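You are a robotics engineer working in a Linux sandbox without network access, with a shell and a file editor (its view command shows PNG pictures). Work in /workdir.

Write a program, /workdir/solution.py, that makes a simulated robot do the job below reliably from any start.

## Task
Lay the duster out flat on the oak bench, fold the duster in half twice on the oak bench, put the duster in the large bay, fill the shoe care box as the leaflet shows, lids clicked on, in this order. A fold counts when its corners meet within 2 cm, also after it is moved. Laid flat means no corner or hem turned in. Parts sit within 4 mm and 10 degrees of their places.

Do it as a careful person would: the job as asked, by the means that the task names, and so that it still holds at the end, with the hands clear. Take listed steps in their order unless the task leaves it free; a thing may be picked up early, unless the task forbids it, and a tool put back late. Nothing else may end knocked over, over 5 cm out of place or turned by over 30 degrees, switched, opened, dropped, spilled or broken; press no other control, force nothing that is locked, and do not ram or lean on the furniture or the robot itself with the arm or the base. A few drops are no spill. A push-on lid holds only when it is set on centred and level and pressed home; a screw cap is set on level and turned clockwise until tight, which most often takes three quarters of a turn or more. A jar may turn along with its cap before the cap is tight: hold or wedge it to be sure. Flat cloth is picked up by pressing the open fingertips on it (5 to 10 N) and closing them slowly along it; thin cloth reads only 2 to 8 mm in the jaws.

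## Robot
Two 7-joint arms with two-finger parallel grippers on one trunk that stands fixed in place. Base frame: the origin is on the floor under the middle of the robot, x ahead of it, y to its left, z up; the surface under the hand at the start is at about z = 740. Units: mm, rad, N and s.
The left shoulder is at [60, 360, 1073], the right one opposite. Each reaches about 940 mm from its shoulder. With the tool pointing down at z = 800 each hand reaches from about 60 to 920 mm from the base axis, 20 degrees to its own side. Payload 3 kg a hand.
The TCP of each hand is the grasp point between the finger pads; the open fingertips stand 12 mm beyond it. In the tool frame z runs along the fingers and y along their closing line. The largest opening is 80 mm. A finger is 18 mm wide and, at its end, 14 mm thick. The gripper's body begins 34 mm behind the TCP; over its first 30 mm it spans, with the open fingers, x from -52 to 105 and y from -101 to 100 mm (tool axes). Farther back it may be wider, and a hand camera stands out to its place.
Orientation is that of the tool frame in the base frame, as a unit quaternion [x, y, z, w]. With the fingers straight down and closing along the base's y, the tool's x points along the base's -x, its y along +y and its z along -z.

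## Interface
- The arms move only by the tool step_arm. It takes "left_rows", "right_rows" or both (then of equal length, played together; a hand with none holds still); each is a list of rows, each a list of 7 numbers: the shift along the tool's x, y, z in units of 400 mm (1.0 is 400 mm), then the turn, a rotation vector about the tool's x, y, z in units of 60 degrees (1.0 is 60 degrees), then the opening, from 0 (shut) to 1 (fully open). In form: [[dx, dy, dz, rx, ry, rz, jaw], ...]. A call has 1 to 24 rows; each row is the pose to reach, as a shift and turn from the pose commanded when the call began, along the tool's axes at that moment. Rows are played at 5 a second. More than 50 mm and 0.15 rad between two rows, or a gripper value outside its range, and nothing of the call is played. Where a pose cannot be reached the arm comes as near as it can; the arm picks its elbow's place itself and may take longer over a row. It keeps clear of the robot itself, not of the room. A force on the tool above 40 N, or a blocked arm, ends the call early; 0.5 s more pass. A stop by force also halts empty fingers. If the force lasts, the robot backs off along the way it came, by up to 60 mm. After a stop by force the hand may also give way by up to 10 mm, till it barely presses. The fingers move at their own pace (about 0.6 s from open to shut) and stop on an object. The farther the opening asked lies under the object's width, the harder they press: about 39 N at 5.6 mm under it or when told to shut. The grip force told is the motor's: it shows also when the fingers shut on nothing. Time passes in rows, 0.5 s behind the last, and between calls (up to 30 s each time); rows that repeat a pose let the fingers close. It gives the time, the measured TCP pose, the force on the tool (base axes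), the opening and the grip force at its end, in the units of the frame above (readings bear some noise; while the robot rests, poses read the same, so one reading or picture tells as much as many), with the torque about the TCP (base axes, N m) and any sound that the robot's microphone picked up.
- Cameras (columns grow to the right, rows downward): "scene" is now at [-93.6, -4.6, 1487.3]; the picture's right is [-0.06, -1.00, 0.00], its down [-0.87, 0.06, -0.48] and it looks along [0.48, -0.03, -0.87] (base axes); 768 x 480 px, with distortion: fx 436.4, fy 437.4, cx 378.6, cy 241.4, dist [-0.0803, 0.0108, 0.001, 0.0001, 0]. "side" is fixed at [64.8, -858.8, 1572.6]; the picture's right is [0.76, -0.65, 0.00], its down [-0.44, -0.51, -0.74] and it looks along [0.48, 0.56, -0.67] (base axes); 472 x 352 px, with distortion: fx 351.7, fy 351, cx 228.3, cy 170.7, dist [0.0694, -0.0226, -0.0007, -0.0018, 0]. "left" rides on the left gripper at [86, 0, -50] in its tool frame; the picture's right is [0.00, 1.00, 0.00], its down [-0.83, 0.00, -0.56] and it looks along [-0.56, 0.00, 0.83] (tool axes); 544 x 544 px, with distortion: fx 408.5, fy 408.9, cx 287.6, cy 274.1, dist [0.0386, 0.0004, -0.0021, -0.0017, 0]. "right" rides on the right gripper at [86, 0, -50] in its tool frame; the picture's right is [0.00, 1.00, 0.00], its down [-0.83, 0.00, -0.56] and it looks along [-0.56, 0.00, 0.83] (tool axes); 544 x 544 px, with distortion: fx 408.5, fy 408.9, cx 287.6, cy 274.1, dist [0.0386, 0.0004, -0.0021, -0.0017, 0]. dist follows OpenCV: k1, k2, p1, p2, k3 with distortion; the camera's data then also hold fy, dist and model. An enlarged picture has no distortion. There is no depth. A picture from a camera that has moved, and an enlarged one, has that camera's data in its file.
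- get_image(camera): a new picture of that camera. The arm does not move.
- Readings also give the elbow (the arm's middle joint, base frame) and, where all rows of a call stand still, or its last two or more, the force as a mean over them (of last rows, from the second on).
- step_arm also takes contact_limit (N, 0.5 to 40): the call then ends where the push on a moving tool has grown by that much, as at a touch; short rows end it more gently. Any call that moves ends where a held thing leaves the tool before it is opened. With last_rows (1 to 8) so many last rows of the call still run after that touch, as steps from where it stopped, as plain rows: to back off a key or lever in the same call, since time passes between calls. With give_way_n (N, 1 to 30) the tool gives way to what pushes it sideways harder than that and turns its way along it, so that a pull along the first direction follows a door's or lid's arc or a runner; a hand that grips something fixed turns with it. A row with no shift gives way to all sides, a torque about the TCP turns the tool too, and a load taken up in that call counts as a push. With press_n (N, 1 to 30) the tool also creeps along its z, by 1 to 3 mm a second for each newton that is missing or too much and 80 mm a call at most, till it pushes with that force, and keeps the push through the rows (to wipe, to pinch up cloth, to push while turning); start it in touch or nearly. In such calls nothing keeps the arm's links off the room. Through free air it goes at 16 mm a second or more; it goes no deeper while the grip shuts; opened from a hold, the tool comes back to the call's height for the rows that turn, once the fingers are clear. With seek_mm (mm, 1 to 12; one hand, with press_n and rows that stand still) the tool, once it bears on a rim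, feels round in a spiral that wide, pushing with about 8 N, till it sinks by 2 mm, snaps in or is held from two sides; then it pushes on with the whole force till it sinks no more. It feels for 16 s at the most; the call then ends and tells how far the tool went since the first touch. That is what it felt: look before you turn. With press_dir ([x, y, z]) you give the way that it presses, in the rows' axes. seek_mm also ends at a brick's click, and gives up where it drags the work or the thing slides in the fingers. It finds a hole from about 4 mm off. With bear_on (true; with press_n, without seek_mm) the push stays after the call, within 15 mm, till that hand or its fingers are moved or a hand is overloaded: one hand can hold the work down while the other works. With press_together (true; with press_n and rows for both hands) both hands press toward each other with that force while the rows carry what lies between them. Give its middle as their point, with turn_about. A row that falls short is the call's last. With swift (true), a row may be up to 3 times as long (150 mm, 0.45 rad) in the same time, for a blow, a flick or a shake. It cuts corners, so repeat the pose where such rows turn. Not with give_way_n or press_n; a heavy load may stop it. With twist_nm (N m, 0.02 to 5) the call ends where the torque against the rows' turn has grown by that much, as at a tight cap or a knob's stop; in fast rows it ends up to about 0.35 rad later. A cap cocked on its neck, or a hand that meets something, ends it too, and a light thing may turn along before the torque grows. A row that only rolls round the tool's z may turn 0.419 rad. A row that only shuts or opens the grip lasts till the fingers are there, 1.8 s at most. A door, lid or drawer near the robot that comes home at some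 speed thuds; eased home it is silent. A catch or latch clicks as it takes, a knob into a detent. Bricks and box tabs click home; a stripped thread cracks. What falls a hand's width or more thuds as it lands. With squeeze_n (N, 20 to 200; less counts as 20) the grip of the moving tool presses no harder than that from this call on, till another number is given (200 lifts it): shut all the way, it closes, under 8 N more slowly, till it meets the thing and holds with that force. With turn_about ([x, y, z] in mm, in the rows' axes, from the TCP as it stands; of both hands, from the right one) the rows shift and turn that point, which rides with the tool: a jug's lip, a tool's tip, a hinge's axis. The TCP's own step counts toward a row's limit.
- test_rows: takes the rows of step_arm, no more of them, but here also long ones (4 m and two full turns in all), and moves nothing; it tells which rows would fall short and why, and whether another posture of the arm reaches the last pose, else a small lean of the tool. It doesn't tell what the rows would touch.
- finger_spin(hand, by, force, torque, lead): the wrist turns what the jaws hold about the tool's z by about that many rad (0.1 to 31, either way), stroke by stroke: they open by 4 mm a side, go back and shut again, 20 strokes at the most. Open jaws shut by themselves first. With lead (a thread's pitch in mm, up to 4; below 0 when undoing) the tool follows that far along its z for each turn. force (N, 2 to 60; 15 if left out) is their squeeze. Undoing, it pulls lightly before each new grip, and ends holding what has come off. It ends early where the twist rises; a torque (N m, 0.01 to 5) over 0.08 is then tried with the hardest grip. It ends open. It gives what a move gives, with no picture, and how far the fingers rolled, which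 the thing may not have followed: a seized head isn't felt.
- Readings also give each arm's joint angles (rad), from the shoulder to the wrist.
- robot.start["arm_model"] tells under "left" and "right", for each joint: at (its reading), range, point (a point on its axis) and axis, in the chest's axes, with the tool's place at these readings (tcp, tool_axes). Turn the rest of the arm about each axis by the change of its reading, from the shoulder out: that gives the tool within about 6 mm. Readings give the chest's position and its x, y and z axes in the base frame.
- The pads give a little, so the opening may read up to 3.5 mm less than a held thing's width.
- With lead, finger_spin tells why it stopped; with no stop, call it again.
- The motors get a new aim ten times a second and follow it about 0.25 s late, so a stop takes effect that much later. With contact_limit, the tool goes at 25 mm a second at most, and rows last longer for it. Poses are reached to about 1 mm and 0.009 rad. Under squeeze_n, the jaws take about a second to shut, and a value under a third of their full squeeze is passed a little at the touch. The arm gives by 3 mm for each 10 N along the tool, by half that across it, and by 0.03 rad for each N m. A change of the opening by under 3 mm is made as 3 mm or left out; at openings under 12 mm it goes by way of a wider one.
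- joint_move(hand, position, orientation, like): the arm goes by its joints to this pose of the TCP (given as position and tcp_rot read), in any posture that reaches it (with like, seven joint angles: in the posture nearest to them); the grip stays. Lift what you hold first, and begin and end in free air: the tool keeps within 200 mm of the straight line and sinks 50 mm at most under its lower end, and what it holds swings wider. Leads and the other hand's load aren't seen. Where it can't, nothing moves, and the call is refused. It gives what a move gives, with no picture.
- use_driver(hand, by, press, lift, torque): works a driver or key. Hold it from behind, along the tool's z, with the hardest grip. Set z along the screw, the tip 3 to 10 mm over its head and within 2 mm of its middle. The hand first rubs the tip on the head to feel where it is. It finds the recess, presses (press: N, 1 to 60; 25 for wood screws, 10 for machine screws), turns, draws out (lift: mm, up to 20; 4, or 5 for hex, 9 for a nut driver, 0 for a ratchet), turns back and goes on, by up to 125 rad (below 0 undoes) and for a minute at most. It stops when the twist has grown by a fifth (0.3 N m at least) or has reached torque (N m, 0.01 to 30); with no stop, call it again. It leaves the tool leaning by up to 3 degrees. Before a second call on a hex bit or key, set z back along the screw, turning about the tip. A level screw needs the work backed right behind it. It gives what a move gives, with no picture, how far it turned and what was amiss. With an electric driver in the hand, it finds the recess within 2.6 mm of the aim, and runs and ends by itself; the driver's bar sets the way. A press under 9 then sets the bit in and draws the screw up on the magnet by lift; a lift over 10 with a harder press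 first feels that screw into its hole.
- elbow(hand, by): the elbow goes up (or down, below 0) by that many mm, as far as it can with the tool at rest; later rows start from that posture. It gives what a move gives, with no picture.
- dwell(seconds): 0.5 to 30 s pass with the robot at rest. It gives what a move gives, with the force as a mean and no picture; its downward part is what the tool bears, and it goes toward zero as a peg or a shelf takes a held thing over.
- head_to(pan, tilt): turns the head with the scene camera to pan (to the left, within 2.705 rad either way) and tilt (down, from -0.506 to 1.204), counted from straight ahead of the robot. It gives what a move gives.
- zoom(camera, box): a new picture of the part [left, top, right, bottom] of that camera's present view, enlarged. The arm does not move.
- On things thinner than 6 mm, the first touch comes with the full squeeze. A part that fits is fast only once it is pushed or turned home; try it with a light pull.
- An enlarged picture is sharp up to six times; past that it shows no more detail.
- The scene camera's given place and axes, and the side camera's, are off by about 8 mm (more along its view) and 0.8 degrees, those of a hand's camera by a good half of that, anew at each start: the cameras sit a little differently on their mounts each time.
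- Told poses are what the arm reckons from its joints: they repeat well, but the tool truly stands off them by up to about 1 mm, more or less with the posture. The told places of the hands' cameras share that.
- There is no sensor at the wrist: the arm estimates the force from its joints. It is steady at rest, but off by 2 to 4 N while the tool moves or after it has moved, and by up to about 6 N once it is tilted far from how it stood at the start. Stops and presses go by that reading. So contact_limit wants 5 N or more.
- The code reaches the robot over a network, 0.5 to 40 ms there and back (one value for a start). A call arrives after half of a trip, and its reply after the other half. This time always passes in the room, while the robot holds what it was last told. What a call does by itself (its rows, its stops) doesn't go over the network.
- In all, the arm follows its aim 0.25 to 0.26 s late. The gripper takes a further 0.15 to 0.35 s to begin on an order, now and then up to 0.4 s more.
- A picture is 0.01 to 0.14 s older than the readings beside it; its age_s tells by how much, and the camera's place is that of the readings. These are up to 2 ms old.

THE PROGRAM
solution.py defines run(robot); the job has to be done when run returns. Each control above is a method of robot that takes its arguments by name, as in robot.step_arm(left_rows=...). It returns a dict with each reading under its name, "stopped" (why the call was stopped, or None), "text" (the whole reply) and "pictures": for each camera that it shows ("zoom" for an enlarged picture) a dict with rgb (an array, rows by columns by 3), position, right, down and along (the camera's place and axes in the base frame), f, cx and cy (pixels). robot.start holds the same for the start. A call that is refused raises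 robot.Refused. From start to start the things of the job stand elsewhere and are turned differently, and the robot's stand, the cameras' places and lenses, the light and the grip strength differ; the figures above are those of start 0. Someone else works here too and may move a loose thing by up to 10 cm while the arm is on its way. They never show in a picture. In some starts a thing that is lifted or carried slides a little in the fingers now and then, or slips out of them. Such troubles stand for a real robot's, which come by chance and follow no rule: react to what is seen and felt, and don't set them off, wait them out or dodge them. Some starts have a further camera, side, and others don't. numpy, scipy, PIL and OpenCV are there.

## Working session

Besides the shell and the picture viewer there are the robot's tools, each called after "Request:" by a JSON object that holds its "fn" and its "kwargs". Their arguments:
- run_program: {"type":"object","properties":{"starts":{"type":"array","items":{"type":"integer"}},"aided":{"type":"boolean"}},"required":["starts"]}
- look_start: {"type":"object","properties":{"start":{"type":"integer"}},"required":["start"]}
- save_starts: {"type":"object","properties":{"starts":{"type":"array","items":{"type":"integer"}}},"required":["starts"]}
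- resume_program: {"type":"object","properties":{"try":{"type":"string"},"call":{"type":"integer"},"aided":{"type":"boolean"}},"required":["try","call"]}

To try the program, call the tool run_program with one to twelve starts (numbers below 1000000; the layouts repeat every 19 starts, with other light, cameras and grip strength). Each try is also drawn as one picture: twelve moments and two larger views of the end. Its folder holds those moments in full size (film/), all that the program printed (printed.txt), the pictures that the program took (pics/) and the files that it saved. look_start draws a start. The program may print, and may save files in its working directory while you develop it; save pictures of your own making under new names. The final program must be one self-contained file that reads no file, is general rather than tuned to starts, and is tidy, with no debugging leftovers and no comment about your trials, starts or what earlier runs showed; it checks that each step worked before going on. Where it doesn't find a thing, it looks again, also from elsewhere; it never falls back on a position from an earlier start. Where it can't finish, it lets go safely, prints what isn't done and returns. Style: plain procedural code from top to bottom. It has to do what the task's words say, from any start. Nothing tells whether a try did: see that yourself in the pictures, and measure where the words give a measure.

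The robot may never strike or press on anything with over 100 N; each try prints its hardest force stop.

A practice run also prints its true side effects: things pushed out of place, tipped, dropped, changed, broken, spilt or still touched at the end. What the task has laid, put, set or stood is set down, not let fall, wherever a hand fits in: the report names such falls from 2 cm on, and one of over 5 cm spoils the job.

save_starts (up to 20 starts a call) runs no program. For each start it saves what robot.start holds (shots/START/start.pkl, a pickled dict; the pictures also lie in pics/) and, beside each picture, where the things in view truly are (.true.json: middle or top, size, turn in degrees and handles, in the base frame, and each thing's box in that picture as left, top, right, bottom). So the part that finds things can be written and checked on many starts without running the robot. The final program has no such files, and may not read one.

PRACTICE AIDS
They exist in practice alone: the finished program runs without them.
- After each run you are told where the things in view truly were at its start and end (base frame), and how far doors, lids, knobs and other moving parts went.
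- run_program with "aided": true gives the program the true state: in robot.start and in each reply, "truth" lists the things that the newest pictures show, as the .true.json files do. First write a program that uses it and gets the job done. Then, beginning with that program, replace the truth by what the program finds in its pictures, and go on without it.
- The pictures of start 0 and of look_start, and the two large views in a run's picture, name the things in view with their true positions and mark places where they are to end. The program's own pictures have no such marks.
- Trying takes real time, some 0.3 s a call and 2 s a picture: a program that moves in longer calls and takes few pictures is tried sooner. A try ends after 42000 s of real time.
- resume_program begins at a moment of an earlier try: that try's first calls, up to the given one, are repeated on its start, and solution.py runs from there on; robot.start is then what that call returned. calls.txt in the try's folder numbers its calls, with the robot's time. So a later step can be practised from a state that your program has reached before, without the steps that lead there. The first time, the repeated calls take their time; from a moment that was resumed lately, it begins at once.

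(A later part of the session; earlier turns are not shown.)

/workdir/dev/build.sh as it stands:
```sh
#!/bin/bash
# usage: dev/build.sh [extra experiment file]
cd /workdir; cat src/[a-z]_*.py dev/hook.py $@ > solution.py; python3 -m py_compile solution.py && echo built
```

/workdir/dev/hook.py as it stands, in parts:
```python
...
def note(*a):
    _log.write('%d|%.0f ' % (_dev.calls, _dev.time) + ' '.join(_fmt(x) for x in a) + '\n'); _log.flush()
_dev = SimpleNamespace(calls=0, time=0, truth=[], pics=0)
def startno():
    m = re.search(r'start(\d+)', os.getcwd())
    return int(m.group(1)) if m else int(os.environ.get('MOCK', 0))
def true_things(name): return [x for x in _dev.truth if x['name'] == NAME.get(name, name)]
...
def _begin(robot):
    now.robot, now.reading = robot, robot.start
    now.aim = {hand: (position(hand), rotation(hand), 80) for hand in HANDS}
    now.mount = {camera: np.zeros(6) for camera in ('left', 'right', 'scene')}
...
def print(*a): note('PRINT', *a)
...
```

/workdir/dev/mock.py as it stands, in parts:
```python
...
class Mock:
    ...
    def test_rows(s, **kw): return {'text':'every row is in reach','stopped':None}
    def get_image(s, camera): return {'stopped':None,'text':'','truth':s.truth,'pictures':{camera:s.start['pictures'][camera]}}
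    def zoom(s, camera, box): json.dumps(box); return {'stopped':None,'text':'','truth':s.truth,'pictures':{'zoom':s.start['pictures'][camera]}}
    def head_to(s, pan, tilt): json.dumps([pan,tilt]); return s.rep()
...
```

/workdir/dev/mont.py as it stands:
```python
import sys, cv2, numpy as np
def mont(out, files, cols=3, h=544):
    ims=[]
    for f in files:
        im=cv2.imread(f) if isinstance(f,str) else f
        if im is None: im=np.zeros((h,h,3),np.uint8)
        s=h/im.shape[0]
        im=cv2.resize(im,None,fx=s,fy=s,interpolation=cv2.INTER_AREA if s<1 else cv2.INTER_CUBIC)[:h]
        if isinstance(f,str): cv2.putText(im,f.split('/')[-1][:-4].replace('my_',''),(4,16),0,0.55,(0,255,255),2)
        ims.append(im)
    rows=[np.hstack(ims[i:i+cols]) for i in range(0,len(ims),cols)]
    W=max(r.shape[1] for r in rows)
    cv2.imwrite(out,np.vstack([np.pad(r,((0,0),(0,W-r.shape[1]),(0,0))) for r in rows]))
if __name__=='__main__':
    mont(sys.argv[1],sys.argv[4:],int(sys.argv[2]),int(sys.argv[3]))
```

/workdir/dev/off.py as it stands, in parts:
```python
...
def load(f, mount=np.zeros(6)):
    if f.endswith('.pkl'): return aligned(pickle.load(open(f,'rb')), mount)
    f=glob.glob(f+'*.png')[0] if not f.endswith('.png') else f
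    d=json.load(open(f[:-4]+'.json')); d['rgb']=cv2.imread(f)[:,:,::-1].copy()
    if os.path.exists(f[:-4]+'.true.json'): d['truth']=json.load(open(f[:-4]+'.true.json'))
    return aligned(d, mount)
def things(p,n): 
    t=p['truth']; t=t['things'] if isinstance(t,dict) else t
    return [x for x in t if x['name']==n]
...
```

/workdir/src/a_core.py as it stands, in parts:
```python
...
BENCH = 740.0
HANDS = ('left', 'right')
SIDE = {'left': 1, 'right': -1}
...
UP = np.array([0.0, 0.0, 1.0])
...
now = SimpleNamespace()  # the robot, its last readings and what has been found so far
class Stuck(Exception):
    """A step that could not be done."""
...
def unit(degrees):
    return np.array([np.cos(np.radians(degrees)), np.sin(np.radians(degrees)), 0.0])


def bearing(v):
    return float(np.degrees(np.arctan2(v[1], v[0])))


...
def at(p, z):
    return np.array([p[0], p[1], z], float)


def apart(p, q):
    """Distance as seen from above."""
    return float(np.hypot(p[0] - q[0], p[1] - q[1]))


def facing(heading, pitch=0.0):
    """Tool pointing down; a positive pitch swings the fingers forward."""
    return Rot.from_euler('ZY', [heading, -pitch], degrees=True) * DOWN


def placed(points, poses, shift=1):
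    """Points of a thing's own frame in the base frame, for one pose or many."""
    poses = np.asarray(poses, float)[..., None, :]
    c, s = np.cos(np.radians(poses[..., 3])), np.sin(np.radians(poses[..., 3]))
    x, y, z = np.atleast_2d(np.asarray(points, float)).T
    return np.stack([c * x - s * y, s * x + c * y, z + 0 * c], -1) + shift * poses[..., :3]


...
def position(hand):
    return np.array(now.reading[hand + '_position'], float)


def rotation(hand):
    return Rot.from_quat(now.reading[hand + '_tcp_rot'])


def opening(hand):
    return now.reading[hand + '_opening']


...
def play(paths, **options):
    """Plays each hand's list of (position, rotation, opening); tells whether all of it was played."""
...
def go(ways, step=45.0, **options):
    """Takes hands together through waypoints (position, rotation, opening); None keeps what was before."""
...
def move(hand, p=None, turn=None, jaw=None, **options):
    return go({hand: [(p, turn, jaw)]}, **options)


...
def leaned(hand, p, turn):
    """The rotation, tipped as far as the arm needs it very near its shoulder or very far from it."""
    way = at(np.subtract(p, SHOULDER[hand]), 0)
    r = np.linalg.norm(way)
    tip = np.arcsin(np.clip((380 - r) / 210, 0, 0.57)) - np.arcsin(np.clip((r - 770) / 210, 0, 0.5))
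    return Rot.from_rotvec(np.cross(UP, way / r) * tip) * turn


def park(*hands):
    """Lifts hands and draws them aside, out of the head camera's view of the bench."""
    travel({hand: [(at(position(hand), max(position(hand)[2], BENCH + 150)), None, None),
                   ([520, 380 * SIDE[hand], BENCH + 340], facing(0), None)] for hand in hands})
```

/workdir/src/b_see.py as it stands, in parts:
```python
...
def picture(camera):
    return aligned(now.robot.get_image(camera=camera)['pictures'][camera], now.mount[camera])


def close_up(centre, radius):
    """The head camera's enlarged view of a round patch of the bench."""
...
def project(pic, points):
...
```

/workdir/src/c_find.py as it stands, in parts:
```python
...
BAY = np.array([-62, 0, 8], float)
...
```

View /workdir/start0/pics/000_scene.png

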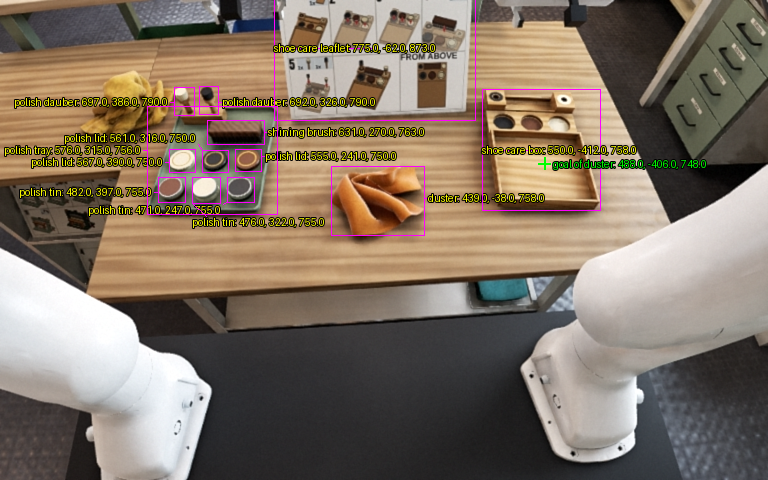

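```bash
cd /workdir && cat > tmp/t9.py <<'E'
exec(open('/workdir/dev/off.py').read())
ims=[]
for n in 'cfi':
  for k in (2,5,17,18):
    p=load(f'runs/018_start{k}/my_{n}.pkl'); d=things(p,'duster')[0]
    uv=project(p,np.array(d['own_corners'])); (x0,y0),(x1,y1)=uv.min(0),uv.max(0)
    cx,cy=(x0+x1)/2,(y0+y1)/2; s=max(x1-x0,(y1-y0)*1.25)+60
    if n=='f': s=max(s,330)
    if n=='i': s=300; cx,cy=project(p,np.array(d['centre']))
    ims.append(cv2.resize(cv2.getRectSubPix(p['rgb'][:,:,::-1].copy(),(int(s),int(s/1.25)),(float(cx),float(cy))),(420,336),interpolation=cv2.INTER_CUBIC))
    if k==2: print(d, p['rgb'].shape)
mont('tmp/m.png',ims,4,336)
E
python3 tmp/t9.py; cat runs/018_start2/log.txt | cut -c1-220
```

```text
{'name': 'duster', 'centre': [525.0, 49.0, 741.0], 'corners': [[371.0, 180.0, 741.0], [388.0, -111.0, 746.0], [676.0, -77.0, 741.0], [660.0, 202.0, 741.0]], 'top_z': 753.0, 'own_corners': [[660.0, 202.0, 741.0], [371.0, 180.0, 741.0], [388.0, -111.0, 746.0], [676.0, -77.0, 741.0]], 'lies_open': 0.99} (480, 768, 3)
{'name': 'duster', 'centre': [526.0, -20.0, 743.0], 'corners': [[375.0, 50.0, 741.0], [382.0, -97.0, 744.0], [670.0, -86.0, 755.0], [673.0, 52.0, 755.0]], 'top_z': 757.0, 'own_corners': [[670.0, -86.0, 755.0], [383.0, -88.0, 757.0], [382.0, -97.0, 744.0], [675.0, -80.0, 741.0]], 'lies_open': 0.5} (480, 768, 3)
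{'name': 'duster', 'centre': [455.0, -22.0, 745.0], 'corners': [[377.0, 50.0, 754.0], [376.0, -90.0, 742.0], [526.0, -90.0, 751.0], [525.0, 58.0, 741.0]], 'top_z': 765.0, 'own_corners': [[376.0, -90.0, 742.0], [397.0, -95.0, 744.0], [395.0, -95.0, 743.0], [388.0, -78.0, 758.0]], 'lies_open': 0.27} (480, 768, 3)
pinch 0 t=12.6 left pos=[596.6, -21.8, 755.3] F=[-0.9, 2.2, 6.9] open=1.8 grip=44.1
a t 15.1 real 90 [[634, 132, 847], [581, 20, 741], [464, 79, 741], [557, -42, 741]] 0.35 847.0
pinch 0 t=21.7 right pos=[555.6, -30.7, 754.0] F=[0.8, 1.5, 7.3] open=2.1 grip=43.7
  NOTE 27.1 ["stopped in row 4 (right hand): the force on the tool changed by as much as was asked; the commanded pose now lies on the row's line, as far along as the tool got"]
span 240 [1.8, 2.1]
b t 37.1 real 322 [[671, 147, 753], [393, 190, 741], [374, -105, 746], [663, -89, 741]] 0.93 766.0
pinch 0 t=43.6 left pos=[662.0, 130.8, 753.6] F=[-0.4, 0.2, 6.7] open=1.8 grip=44.2
pinch 0 t=43.6 right pos=[652.7, -74.2, 754.0] F=[-0.6, -1.4, 5.7] open=1.9 grip=44.1
  NOTE 47.6 ["stopped in row 2 (left hand): the force on the tool changed by as much as was asked; the commanded pose now lies on the row's line, as far along as the tool got"]
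span 214 [1.8, 1.9]
c t 58.4 real 512 [[660, 202, 741], [371, 180, 741], [388, -111, 746], [676, -77, 741]] 0.99 753.0
LAY 762 0 [292, 290, 279, 290]
pinch 0 t=66.5 left pos=[646.6, 188.5, 753.3] F=[-2.5, 0.4, 7.8] open=2.4 grip=44.4
pinch 0 t=66.5 right pos=[385.1, 169.9, 753.8] F=[0.7, -2.4, 7.6] open=2.2 grip=44.0
d t 66.5 real 569 [[659, 191, 741], [373, 169, 741], [383, -93, 746], [673, -63, 741]] 0.92 755.0
folded [2.4, 2.2]
f t 82.8 real 743 [[670, -86, 755], [383, -88, 757], [382, -97, 744], [675, -80, 741]] 0.5 757.0
ERR1 760 [-5.0, -6.0, 14.0] [1.0, 9.0, 13.0]
pinch 0 t=90.0 left pos=[654.6, 43.2, 753.1] F=[-0.1, 0.1, 6.7] open=3.0 grip=43.4
pinch 0 t=90.0 right pos=[661.7, -69.5, 754.8] F=[-1.3, -2.1, 5.4] open=2.6 grip=44.2
g t 90.0 real 794 [[663, -84, 768], [398, -86, 757], [396, -95, 744], [662, -70, 741]] 0.48 768.0
held [1.3, -14.5, 13.2] [0.3, -0.5, -13.8]
folded [3.0, 2.6]
i t 101.8 real 946 [[376, -90, 742], [397, -95, 744], [395, -95, 743], [388, -78, 758]] 0.27 765.0
ERR2 11 40 2 768 [[2.0, 0.0, 1.0], [-19.0, 5.0, -1.0], [-7.0, 17.0, 15.0], [0.0, 0.0, 0.0]]
```

View /workdir/tmp/m.png

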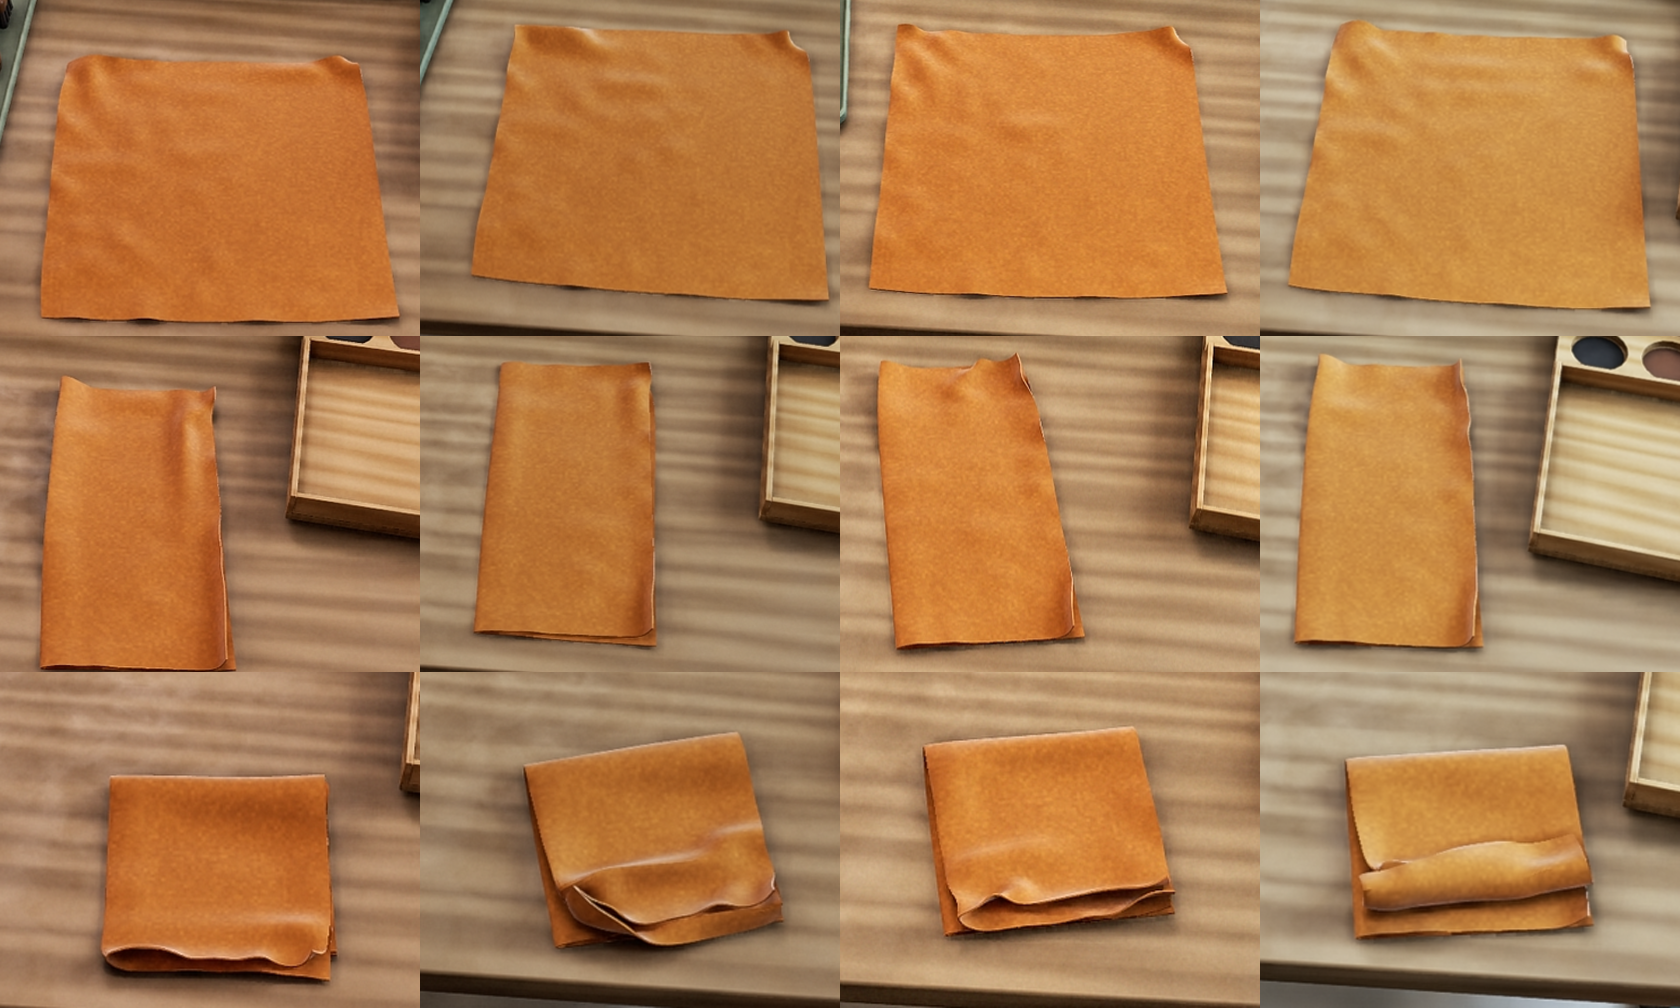

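```bash
cd /workdir && python3 dev/mont.py tmp/m.png 3 500 runs/018_start2/my_d1.png runs/018_start2/my_g1.png runs/018_start2/my_g2.png runs/018_start17/my_d1.png runs/018_start17/my_g1.png runs/018_start17/my_g2.png; cut -c1-110 runs/018_start2/calls.txt | head -70
```

```text
1 1.1 s head_to
2 4.4 s step_arm
3 4.4 s get_image
4 9.3 s step_arm
5 10.8 s step_arm
6 12.6 s step_arm
7 15.1 s step_arm
8 15.1 s zoom
9 18.4 s step_arm
10 19.9 s step_arm
11 21.7 s step_arm
12 25.2 s step_arm
13 27.1 s step_arm
14 32.4 s step_arm
15 33.1 s step_arm
16 35.2 s step_arm
17 37.1 s step_arm
18 37.1 s zoom
19 39.8 s step_arm
20 41.9 s step_arm
21 43.6 s step_arm
22 46.5 s step_arm
23 47.6 s step_arm
24 52.9 s step_arm
25 53.7 s step_arm
26 55.7 s step_arm
27 58.4 s step_arm
28 58.4 s zoom
29 62.3 s step_arm
30 64.6 s step_arm
31 66.5 s step_arm
32 66.5 s zoom
33 66.6 s get_image
34 71.0 s step_arm
35 79.1 s step_arm
36 82.8 s step_arm
37 82.8 s zoom
38 86.6 s step_arm
39 88.2 s step_arm
40 90.0 s step_arm
41 90.0 s zoom
42 90.0 s get_image
43 90.1 s get_image
44 93.8 s step_arm
45 98.5 s step_arm
46 101.8 s step_arm
47 101.8 s zoom
```

View /workdir/tmp/m.png

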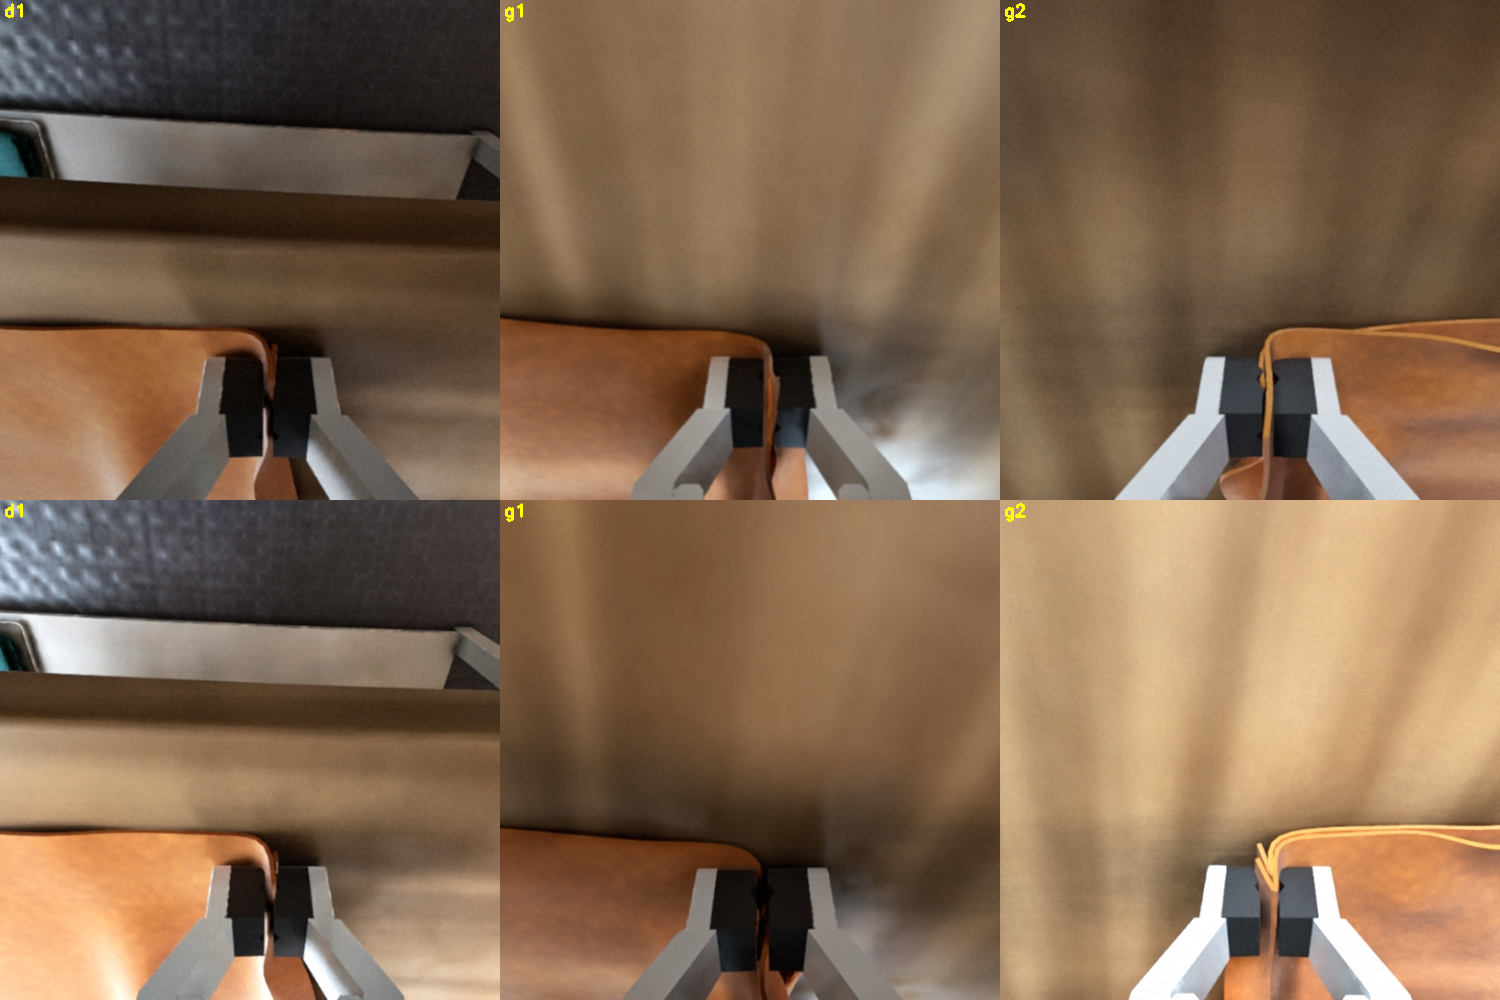

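```bash
cd /workdir && cat > dev/xc.py <<'E'


def start_here(robot):
    _begin(robot)
    for hand in HANDS:
        r = robot.start
        now.aim[hand] = (position(hand), rotation(hand), 0 if r[hand + '_gripper_force'] > 10 else min(80, r[hand + '_opening']))
def keep(name, pic):
    d = {k: v for k, v in pic.items() if isinstance(k, str)}; d['truth'] = _dev.truth
    pickle.dump(d, open(f'my_{name}.pkl', 'wb')); cv2.imwrite(f'my_{name}.png', pic['rgb'][:, :, ::-1])
def corners(name=None, radius=200):
    if not hasattr(now, 'view'):
        now.view = picture('scene'); d = true_things('duster')
        now.focus = d[0]['centre'] if d else [500, 0, 740]
    if name: keep(name, close_up(now.focus, radius))
    d = true_things('duster') if name else []
    for cam in ('scene', 'side', 'left', 'right'):
        if d: break
        try: picture(cam)
        except Exception: continue
        d = true_things('duster')
    c = np.array(d[0]['own_corners']); now.focus = d[0]['centre']
    note('CLOTH', name, c.astype(int), d[0]['lies_open'], d[0]['top_z'])
    return c
def both(f, hands=HANDS, **kw): return go({h: f(h) for h in hands}, **kw)
def still(n, hands=HANDS, jaw=None, **kw):
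    return play({h: [(position(h), rotation(h), now.aim[h][2] if jaw is None else jaw)] * n for h in hands}, **kw)
def status(tag, hands=HANDS):
    for h in hands: note(tag, h, position(h), 'F', now.reading[h + '_contact_force'], 'open', opening(h), now.reading[h + '_gripper_force'])
E
cat > dev/x2.py <<'E'
def main(robot):
    start_here(robot); c = corners('0')
    I = {'left': 0, 'right': 1}; u = unit(-88); s = unit(2); S = {'left': 1, 'right': -1}
    P = {h: c[I[h]] - 12 * S[h] * s for h in HANDS}
    both(lambda h: [(at(P[h] - 40 * u, 860), facing(2), 0), (at(P[h] - 40 * u, 760), None, 0), (at(P[h] + 4 * u, 759), None, 0)])
    for k, n in enumerate((2, 10, 24)):
        both(lambda h: [(at(position(h), 757), None, None)])
        still(n, press_n=8); status('pressed')
        both(lambda h: [(at(position(h), 830), None, None)])
        corners('p%d' % k)
        if k == 0: keep('l0', picture('left')); keep('r0', picture('right'))
        if k < 2: both(lambda h: [(at(P[h] - 40 * u, 790), None, 0), (at(P[h] - 40 * u, 760), None, 0), (at(P[h] + 4 * u, 759), None, 0)])
    keep('l2', picture('left')); keep('r2', picture('right'))
    still(15); corners('w')
E
dev/build.sh dev/xc.py dev/x2.py
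```

```text
built
```

Request:
{"fn": "resume_program", "kwargs": {"try": "018_start2", "call": 37, "aided": true}}

```text
start 2: the program ran to its end; ended at 108 s after 23 calls; force stops 0; side effects: none; picture: runs/021_start2/film.png
truly, at the start (base frame, mm): duster middle [539.0, 62.0, 758.0], its own corners [[604.0, -27.0, 757.0], [549.0, 26.0, 741.0], [464.0, 79.0, 741.0], [502.0, -36.0, 746.0]], 27% lying open; oak bench top [745.0, 38.0, 740.0], turned -90.0 degrees; large bay top [617.0, -260.0, 748.0], turned -98.0 degrees; shoe care box middle [679.0, -268.0, 758.0], turned -98.0 degrees; polish tin middle [560.0, 293.0, 755.0], turned -90.0 degrees; polish tin middle [560.0, 443.0, 755.0], turned -90.0 degrees; polish tin middle [560.0, 368.0, 755.0], turned -90.0 degrees; polish dauber middle [775.0, 388.0, 790.0], turned -90.0 degrees; polish dauber middle [775.0, 448.0, 790.0], turned -90.0 degrees; shining brush middle [718.0, 328.0, 763.0], turned -90.0 degrees; polish lid middle [645.0, 368.0, 750.0], turned -90.0 degrees; polish lid middle [645.0, 293.0, 750.0], turned -90.0 degrees; polish lid middle [645.0, 443.0, 750.0], turned -90.0 degrees; shoe care leaflet middle [875.0, 38.0, 873.0], turned -90.0 degrees
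truly, at the end (base frame, mm): duster middle [527.0, -21.0, 742.0], its own corners [[672.0, -92.0, 747.0], [383.0, -92.0, 755.0], [382.0, -97.0, 743.0], [678.0, -79.0, 741.0]], 51% lying open; oak bench top [745.0, 38.0, 740.0], turned -90.0 degrees; large bay top [617.0, -260.0, 748.0], turned -98.0 degrees; shoe care box middle [679.0, -268.0, 758.0], turned -98.0 degrees; polish tin middle [560.0, 293.0, 755.0], turned -90.0 degrees; polish tin middle [560.0, 443.0, 755.0], turned -90.0 degrees; polish tin middle [560.0, 368.0, 755.0], turned -90.0 degrees; polish dauber middle [775.0, 388.0, 790.0], turned -90.0 degrees; polish dauber middle [775.0, 448.0, 790.0], turned -90.0 degrees; shining brush middle [718.0, 328.0, 763.0], turned -90.0 degrees; polish lid middle [645.0, 368.0, 750.0], turned -90.0 degrees; polish lid middle [645.0, 293.0, 750.0], turned -90.0 degrees; polish lid middle [645.0, 443.0, 750.0], turned -90.0 degrees; shoe care leaflet middle [875.0, 38.0, 873.0], turned -90.0 degrees
```

```bash
cd /workdir && cat runs/021_start2/log.txt | cut -c1-200; R=runs/021_start2; python3 dev/mont.py tmp/m.png 2 480 $R/my_l0.png $R/my_r0.png $R/my_l2.png $R/my_r2.png
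```

```text
2|0 CLOTH 0 [[670,-86,755],[383,-88,757],[382,-97,744],[675,-80,741]] 0.50 757.0
5|89 pressed left [659.3,-90.7,754.0] F [-2.0,1.8,5.8] open 0.00 30.2
5|89 pressed right [396.1,-91.6,755.1] F [-0.70,-2.8,4.6] open 0.00 30.7
7|90 CLOTH p0 [[671,-92,747],[383,-91,755],[382,-97,743],[678,-79,741]] 0.51 756.0
12|95 pressed left [658.8,-91.1,754.2] F [-0.50,0.50,7.6] open 0.00 30.5
12|95 pressed right [395.5,-91.1,754.7] F [0.40,-4.4,12.3] open 0.00 31.6
14|96 CLOTH p1 [[672,-92,747],[383,-91,755],[382,-97,743],[678,-79,741]] 0.51 756.0
17|104 pressed left [659.6,-91.2,754.2] F [-2.4,0.60,6.8] open 0.00 30.7
17|104 pressed right [395.5,-91.2,755.0] F [-0.90,-2.8,8.2] open 0.00 31.2
19|105 CLOTH p2 [[672,-92,747],[383,-92,755],[382,-97,743],[678,-79,741]] 0.51 756.0
23|108 CLOTH w [[672,-92,747],[383,-92,755],[382,-97,743],[678,-79,741]] 0.51 756.0
23|108 END real 948.8
```

View /workdir/tmp/m.png

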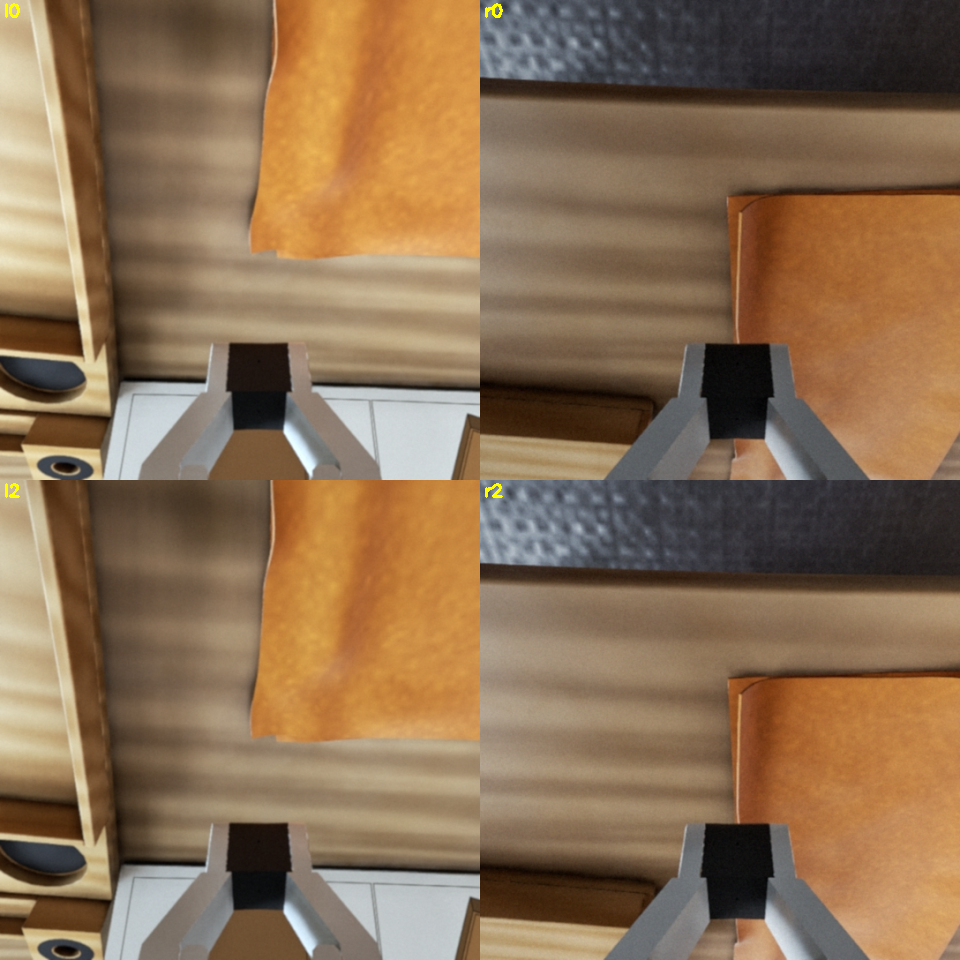

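```bash
cd /workdir
cat >> dev/xc.py <<'E'
LAY = []
for B, bx, by, byaw, tr in [((645,-62),550,-412,-96,377),((745,-162),608,-490,-82,352),((745,38),679,-268,-98,355),((745,-62),629,-370,-105,354),((695,-12),599,-350,-97,331),((695,38),602,-311,-97,344),((645,-12),535,-346,-121,357),((645,-62),522,-345,-117,367),((645,-62),505,-391,-102,358),((695,38),609,-296,-121,366),((695,38),615,-304,-112,353),((645,-112),534,-382,-117,355),((645,-162),515,-475,-115,351),((695,-62),607,-409,-86,343),((645,-62),560,-389,-91,361),((795,-12),664,-274,-112,365),((645,-62),519,-372,-97,347),((695,-12),593,-347,-99,340),((695,38),563,-268,-100,375)]:
    a = np.radians(byaw + 90)
    LAY.append((B[0], B[1], by + 160 * abs(np.sin(a)) + 105 * np.cos(a), B[1] + tr - 120, bx, by, byaw))
def order(c):
    """near-left, far-left, far-right, near-right"""
    m = c.mean(0); return [int(np.argmax((c - m) @ unit(a))) for a in (135, 45, -45, -135)]
def flat(v): v = at(v, 0); return v / np.linalg.norm(v)
def pinch(where, hands, w=40., z=756, c=None, press=7):
    hands = list(hands)
    for k in range(3):
        c = corners() if k or c is None else c
        t = {h: where(c, h, 3 * k) for h in hands}
        go({h: [(at(p, 815), R, w), (at(p, z), R, w)] for h, (p, R) in t.items()})
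        play({h: [(position(h), rotation(h), w)] * 3 + [(position(h), rotation(h), 0)] for h in t}, press_n=press, squeeze_n=60)
        status('pinch%d' % k, t)
        hands = [h for h in t if not 0.6 < opening(h) < 14]
        if not hands: return
        play({h: [(position(h) + dz * UP, rotation(h), w) for dz in (3, 3, 3, 30, 60)] for h in hands})
    raise Stuck('no pinch')
def release(hands, u, wipe, z, w=36):
    play({h: [(position(h), rotation(h), w)] * 2 + [(at(position(h) + u * wipe * j / 5, z), rotation(h), w) for j in (1, 2, 3, 4, 5) if wipe]
          + [(at(position(h) + u * wipe, z + dz), rotation(h), w) for dz in (20, 60, 100)] for h in hands})
def lay(yaw, span, zr=762):
    cy, edge, xf = now.cy, now.edge, now.xf
    up = {h: position(h) + 120 * UP for h in HANDS}; x0 = edge + 130
    both(lambda h: [(up[h], leaned(h, up[h], rotation(h)), None), ([x0, cy + SIDE[h] * (span / 2 - 22), 1095], leaned(h, [x0, cy + SIDE[h] * 120, 1095], facing(yaw[h])), None)], step=38)
    both(lambda h: [([x0, cy + SIDE[h] * (span / 2 + 12), 1095], None, None)], step=10, contact_limit=10)
    hw = (position('left')[1] - position('right')[1]) / 2 - 3
    note('span', span, 2 * hw + 6, [opening(h) for h in HANDS], [now.reading[h + '_contact_force'] for h in HANDS])
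    way = [(edge - 25, 1095), (edge - 25, 985), (edge + 30, 900), (edge + 110, 830), (xf - 60, 795), (xf, zr)]
    both(lambda h: [(p, leaned(h, p, facing(yaw[h])) if x < xf - 100 else facing(yaw[h]), None) for x, z in way for p in [[x, cy + SIDE[h] * hw, z]]], step=32)
    status('laid'); release(HANDS, unit(0), 0, zr)
def arc(T, R, peak=105., z1=763., n=16):
    paths = {h: [] for h in T}
    for h in T:
        for t in np.linspace(0, 1, n + 1)[1:]:
            p = position(h) + (T[h] - position(h)) * t; p[2] = 755 + (z1 - 755) * t + peak * max(0, np.sin(np.pi * t)) ** 0.9
            paths[h].append((p, R[h], 0))
    play(paths); note('folded', [opening(h) for h in T])
def clear(hands=HANDS):
    both(lambda h: [(p, leaned(h, p, rotation(h)), None) for p in [[now.xf - 100, now.cy + SIDE[h] * 340, 960]]], hands)
def layout(robot):
    start_here(robot)
    Bx, By, yb, yt, bx, by, byaw = LAY[startno() % 19]
    now.cy = float(np.clip(40, yb + 165, yt - 180)) if yt - yb > 345 else yt - 177
    now.edge, now.xf, now.box = Bx - 395, Bx - 90, np.array([bx, by, BENCH, byaw + 90.])
def spread(robot):
    layout(robot); _dev.truth = robot.start['truth']['things'] if isinstance(robot.start['truth'], dict) else robot.start['truth']
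    c = np.array(true_things('duster')[0]['own_corners'])
    now.reading = robot.head_to(pan=0.0, tilt=0.9); park(*HANDS); corners()
    move('left', at(c[0], 900), facing(-127))
    pinch(lambda c, h, e: (c[0] - (11 + e) * unit(-37), facing(-127)), ['left'], w=40, c=c)
    go({'left': [(position('left') + 70 * UP, None, None), (at(c[3] + [130, 170, 0], 850), facing(-70), None)]}, step=35)
    c = corners('a'); move('right', at(c[3], 900), facing(8))
    pinch(lambda c, h, e: (c[3] - (11 + e) * unit(-82), facing(8)), ['right'], c=c)
    lay({'left': -45, 'right': 45}, 255); clear()
    now.focus = [now.xf - 130, now.cy, 740]
    return corners('b', 230)
def relay(c, d):
    k = order(c); I = {'left': k[1], 'right': k[2]}
    def where(c, h, e):
        s = flat(c[I['left']] - c[I['right']]); u = unit(bearing(s) - 90)
        return c[I[h]] - (11 + e) * u - SIDE[h] * d * s, facing(-90 * SIDE[h])
    both(lambda h: [(at(where(c, h, 0)[0], 880), facing(-90 * SIDE[h]), None)])
    pinch(where, HANDS, c=c)
    lay({'left': -90, 'right': 90}, 295 - 2 * d); clear()
    return corners('c', 230)
def spreads(c): 
    p = [(i, j) for i in range(4) for j in range(i)]
    return 'xy %.0f 3d %.0f' % (max(apart(c[i], c[j]) for i, j in p), max(np.linalg.norm(c[i] - c[j]) for i, j in p))
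E
cat > dev/x3.py <<'E'
STARTS = [0, 1, 2, 3, 5, 6, 7, 9, 11, 12, 15, 18]
def main(robot):
    V = STARTS.index(startno()); d1 = (14, 42, 70)[V % 3]; d0 = (14, 40)[V // 3 % 2]; carry = ('spine', 'spine', 'hems', 'middle')[V // 3]
    note('VARIANT', d0, d1, carry)
    c = relay(spread(robot), d0); k = order(c)
    I = {'left': k[0], 'right': k[3]}; J = {'left': k[1], 'right': k[2]}
    s = flat(c[k[0]] - c[k[3]]); u = unit(bearing(s) - 90); R = {h: facing(bearing(u) - 90 * SIDE[h]) for h in HANDS}
    where = lambda c, h, e: (c[I[h]] + (11 + e) * u - SIDE[h] * d1 * s, R[h])
    both(lambda h: [(at(where(c, h, 0)[0], 880), R[h], None)]); pinch(where, HANDS, c=c)
    c0 = c; c = corners('d', 230); note('DRAG1', [(c - c0)[J[h]] for h in HANDS]); keep('d1', picture('left'))
    s = flat(c[k[1]] - c[k[2]]); u = unit(bearing(s) - 90)
    arc({h: c[J[h]] - 27 * u - SIDE[h] * d1 * s for h in HANDS}, {h: facing(bearing(u) - 90 * SIDE[h]) for h in HANDS}, z1=761)
    corners('e', 200); keep('e1', picture('left'))
    release(HANDS, u, 50, 759); clear(); c = corners('f', 200)
    note('ERR1', d1, [c[I[h]] - c[J[h]] for h in HANDS])
    a, b = ('left', 'right') if carry == 'hems' else ('right', 'left'); hand = a
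    back = unit(bearing(c[J['left']] - c[J['right']]) + 90); u = unit(bearing(back) + 90 * SIDE[a])
    end = lambda c, h: (c[I[h]] + c[J[h]]) / 2 + 72 * back
    R = facing(bearing(-back)); move(hand, at(end(c, a), 880), R)
    pinch(lambda c, h, e: (end(c, a) + (11 + e) * u, R), [hand], c=c, z=758)
    c0 = c; c = corners('g', 200); note('DRAG2', (c - c0)[J[b]]); keep('g1', picture(hand))
    arc({hand: end(c, b) - 26 * u}, {hand: R}, z1=765); corners('h', 160)
    release([hand], u, 52, 763); clear([hand]); c = corners('i', 160)
    note('ERR2', c[[I[b], I[a], J[a]]] - c[J[b]], spreads(c))
    q = np.array(true_things('duster')[0]['corners']); k = order(q); mid = q.mean(0)
    m = (q[k[2]] + q[k[3]]) / 2; u = unit(bearing(q[k[2]] - q[k[3]]) + 90); R = facing(bearing(u) - 90); hand = 'right'
    bay = placed(BAY, now.box)[0]; v = unit(now.box[3] - 90); R2 = facing(now.box[3])
    if carry == 'middle':
        move(hand, at(mid, 880), R); pinch(lambda c, h, e: (mid, R), [hand], c=c, z=761, w=50 + 10 * (V % 3))
        corners('j', 160)
        go({hand: [(position(hand) + 110 * UP, None, None)]}, step=25); keep('k1', picture(hand)); corners('k', 160)
        go({hand: [(at(bay, 867), R2, None), (at(bay, 768), None, None)]}, step=25)
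    else:
        w, inset = (44, 12) if V // 3 != 1 else (56, 18)
        move(hand, at(m, 880), R); pinch(lambda c, h, e: (m + (inset + e) * u, R), [hand], c=c, z=761, w=w)
        corners('j', 160); keep('j1', picture(hand)); end = bay + (75 - inset - w / 2 + 6) * v
        go({hand: [(position(hand) + 150 * UP - 20 * u, None, None)]}, step=25); corners('k', 160)
        go({hand: [(at(end - 150 * v, 910), R2, None), (at(end - 100 * v, 890), None, None), (at(end - 55 * v, 850), None, None), (at(end - 20 * v, 805), None, None), (at(end, 768), None, None)]}, step=25)
    status('set', [hand]); release([hand], v, 0, 768, 34); now.focus = bay
    go({hand: [(at(bay, 930), None, 80)]}); keep('m1', picture(hand)); park(hand); c = corners('m', 160)
    note('END', carry, spreads(c), placed(np.array(true_things('duster')[0]['corners']) - bay, [0, 0, 0, -now.box[3]]).astype(int))
E
dev/build.sh dev/xc.py dev/x3.py && python3 dev/mock.py 0 7 12 2>&1 | tail -3; tail -5 /tmp/mockrun/log.txt | cut -c1-200
```

```text
built
0 ok 28.6
7 ok 28.4
12 ok 28.8
                       np.linalg.norm(end[hand][1] - begin[hand][1]) / 0.14)) + 1 for hand in ways)
                       ^^^^^^^^^^^^^^^^^^^^^^^^^^^^^^^^^^^^^^^^^^^^^^^^^^^^^^
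ValueError: cannot convert float NaN to integer

19|29 END real 0.06
```

```bash
cd /workdir && python3 - <<'E'
s=open('dev/mock.py').read()
s=s.replace("    def get_image(s, camera): return","""    def flat(s):
        if s.st['time']>20:
            for t in s.truth:
                if t['name']=='duster': t['own_corners']=t['corners']=[[600,150,741],[310,150,741],[310,-140,741],[600,-140,741]]
    def get_image(s, camera): s.flat(); return""").replace("def zoom(s, camera, box): json.dumps(box);","def zoom(s, camera, box): json.dumps(box); s.flat();")
open('dev/mock.py','w').write(s)
E
dev/build.sh dev/xc.py dev/x3.py && for k in 0 7 12; do python3 dev/mock.py $k 2>&1 | tail -3; tail -3 /tmp/mockrun/log.txt | cut -c1-200; done
```

```text
built
0 ok 87.5
63|88 CLOTH m [[600,150,741],[310,150,741],[310,-140,741],[600,-140,741]] 0.27 789.0
63|88 END spine xy 410 3d 410 [[52,564,-7],[-235,533,-7],[-205,245,-7],[83,275,-7]]
63|88 END real 0.34
7 ok 87.9
63|88 CLOTH m [[600,150,741],[310,150,741],[310,-140,741],[600,-140,741]] 0.27 789.0
63|88 END hems xy 410 3d 410 [[-93,476,-7],[-351,344,-7],[-219,86,-7],[38,218,-7]]
63|88 END real 0.34
12 ok 91.7
63|92 CLOTH m [[600,150,741],[310,150,741],[310,-140,741],[600,-140,741]] 0.27 789.0
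63|92 END middle xy 410 3d 410 [[-125,602,-7],[-387,479,-7],[-265,216,-7],[-2,339,-7]]
63|92 END real 0.33
```

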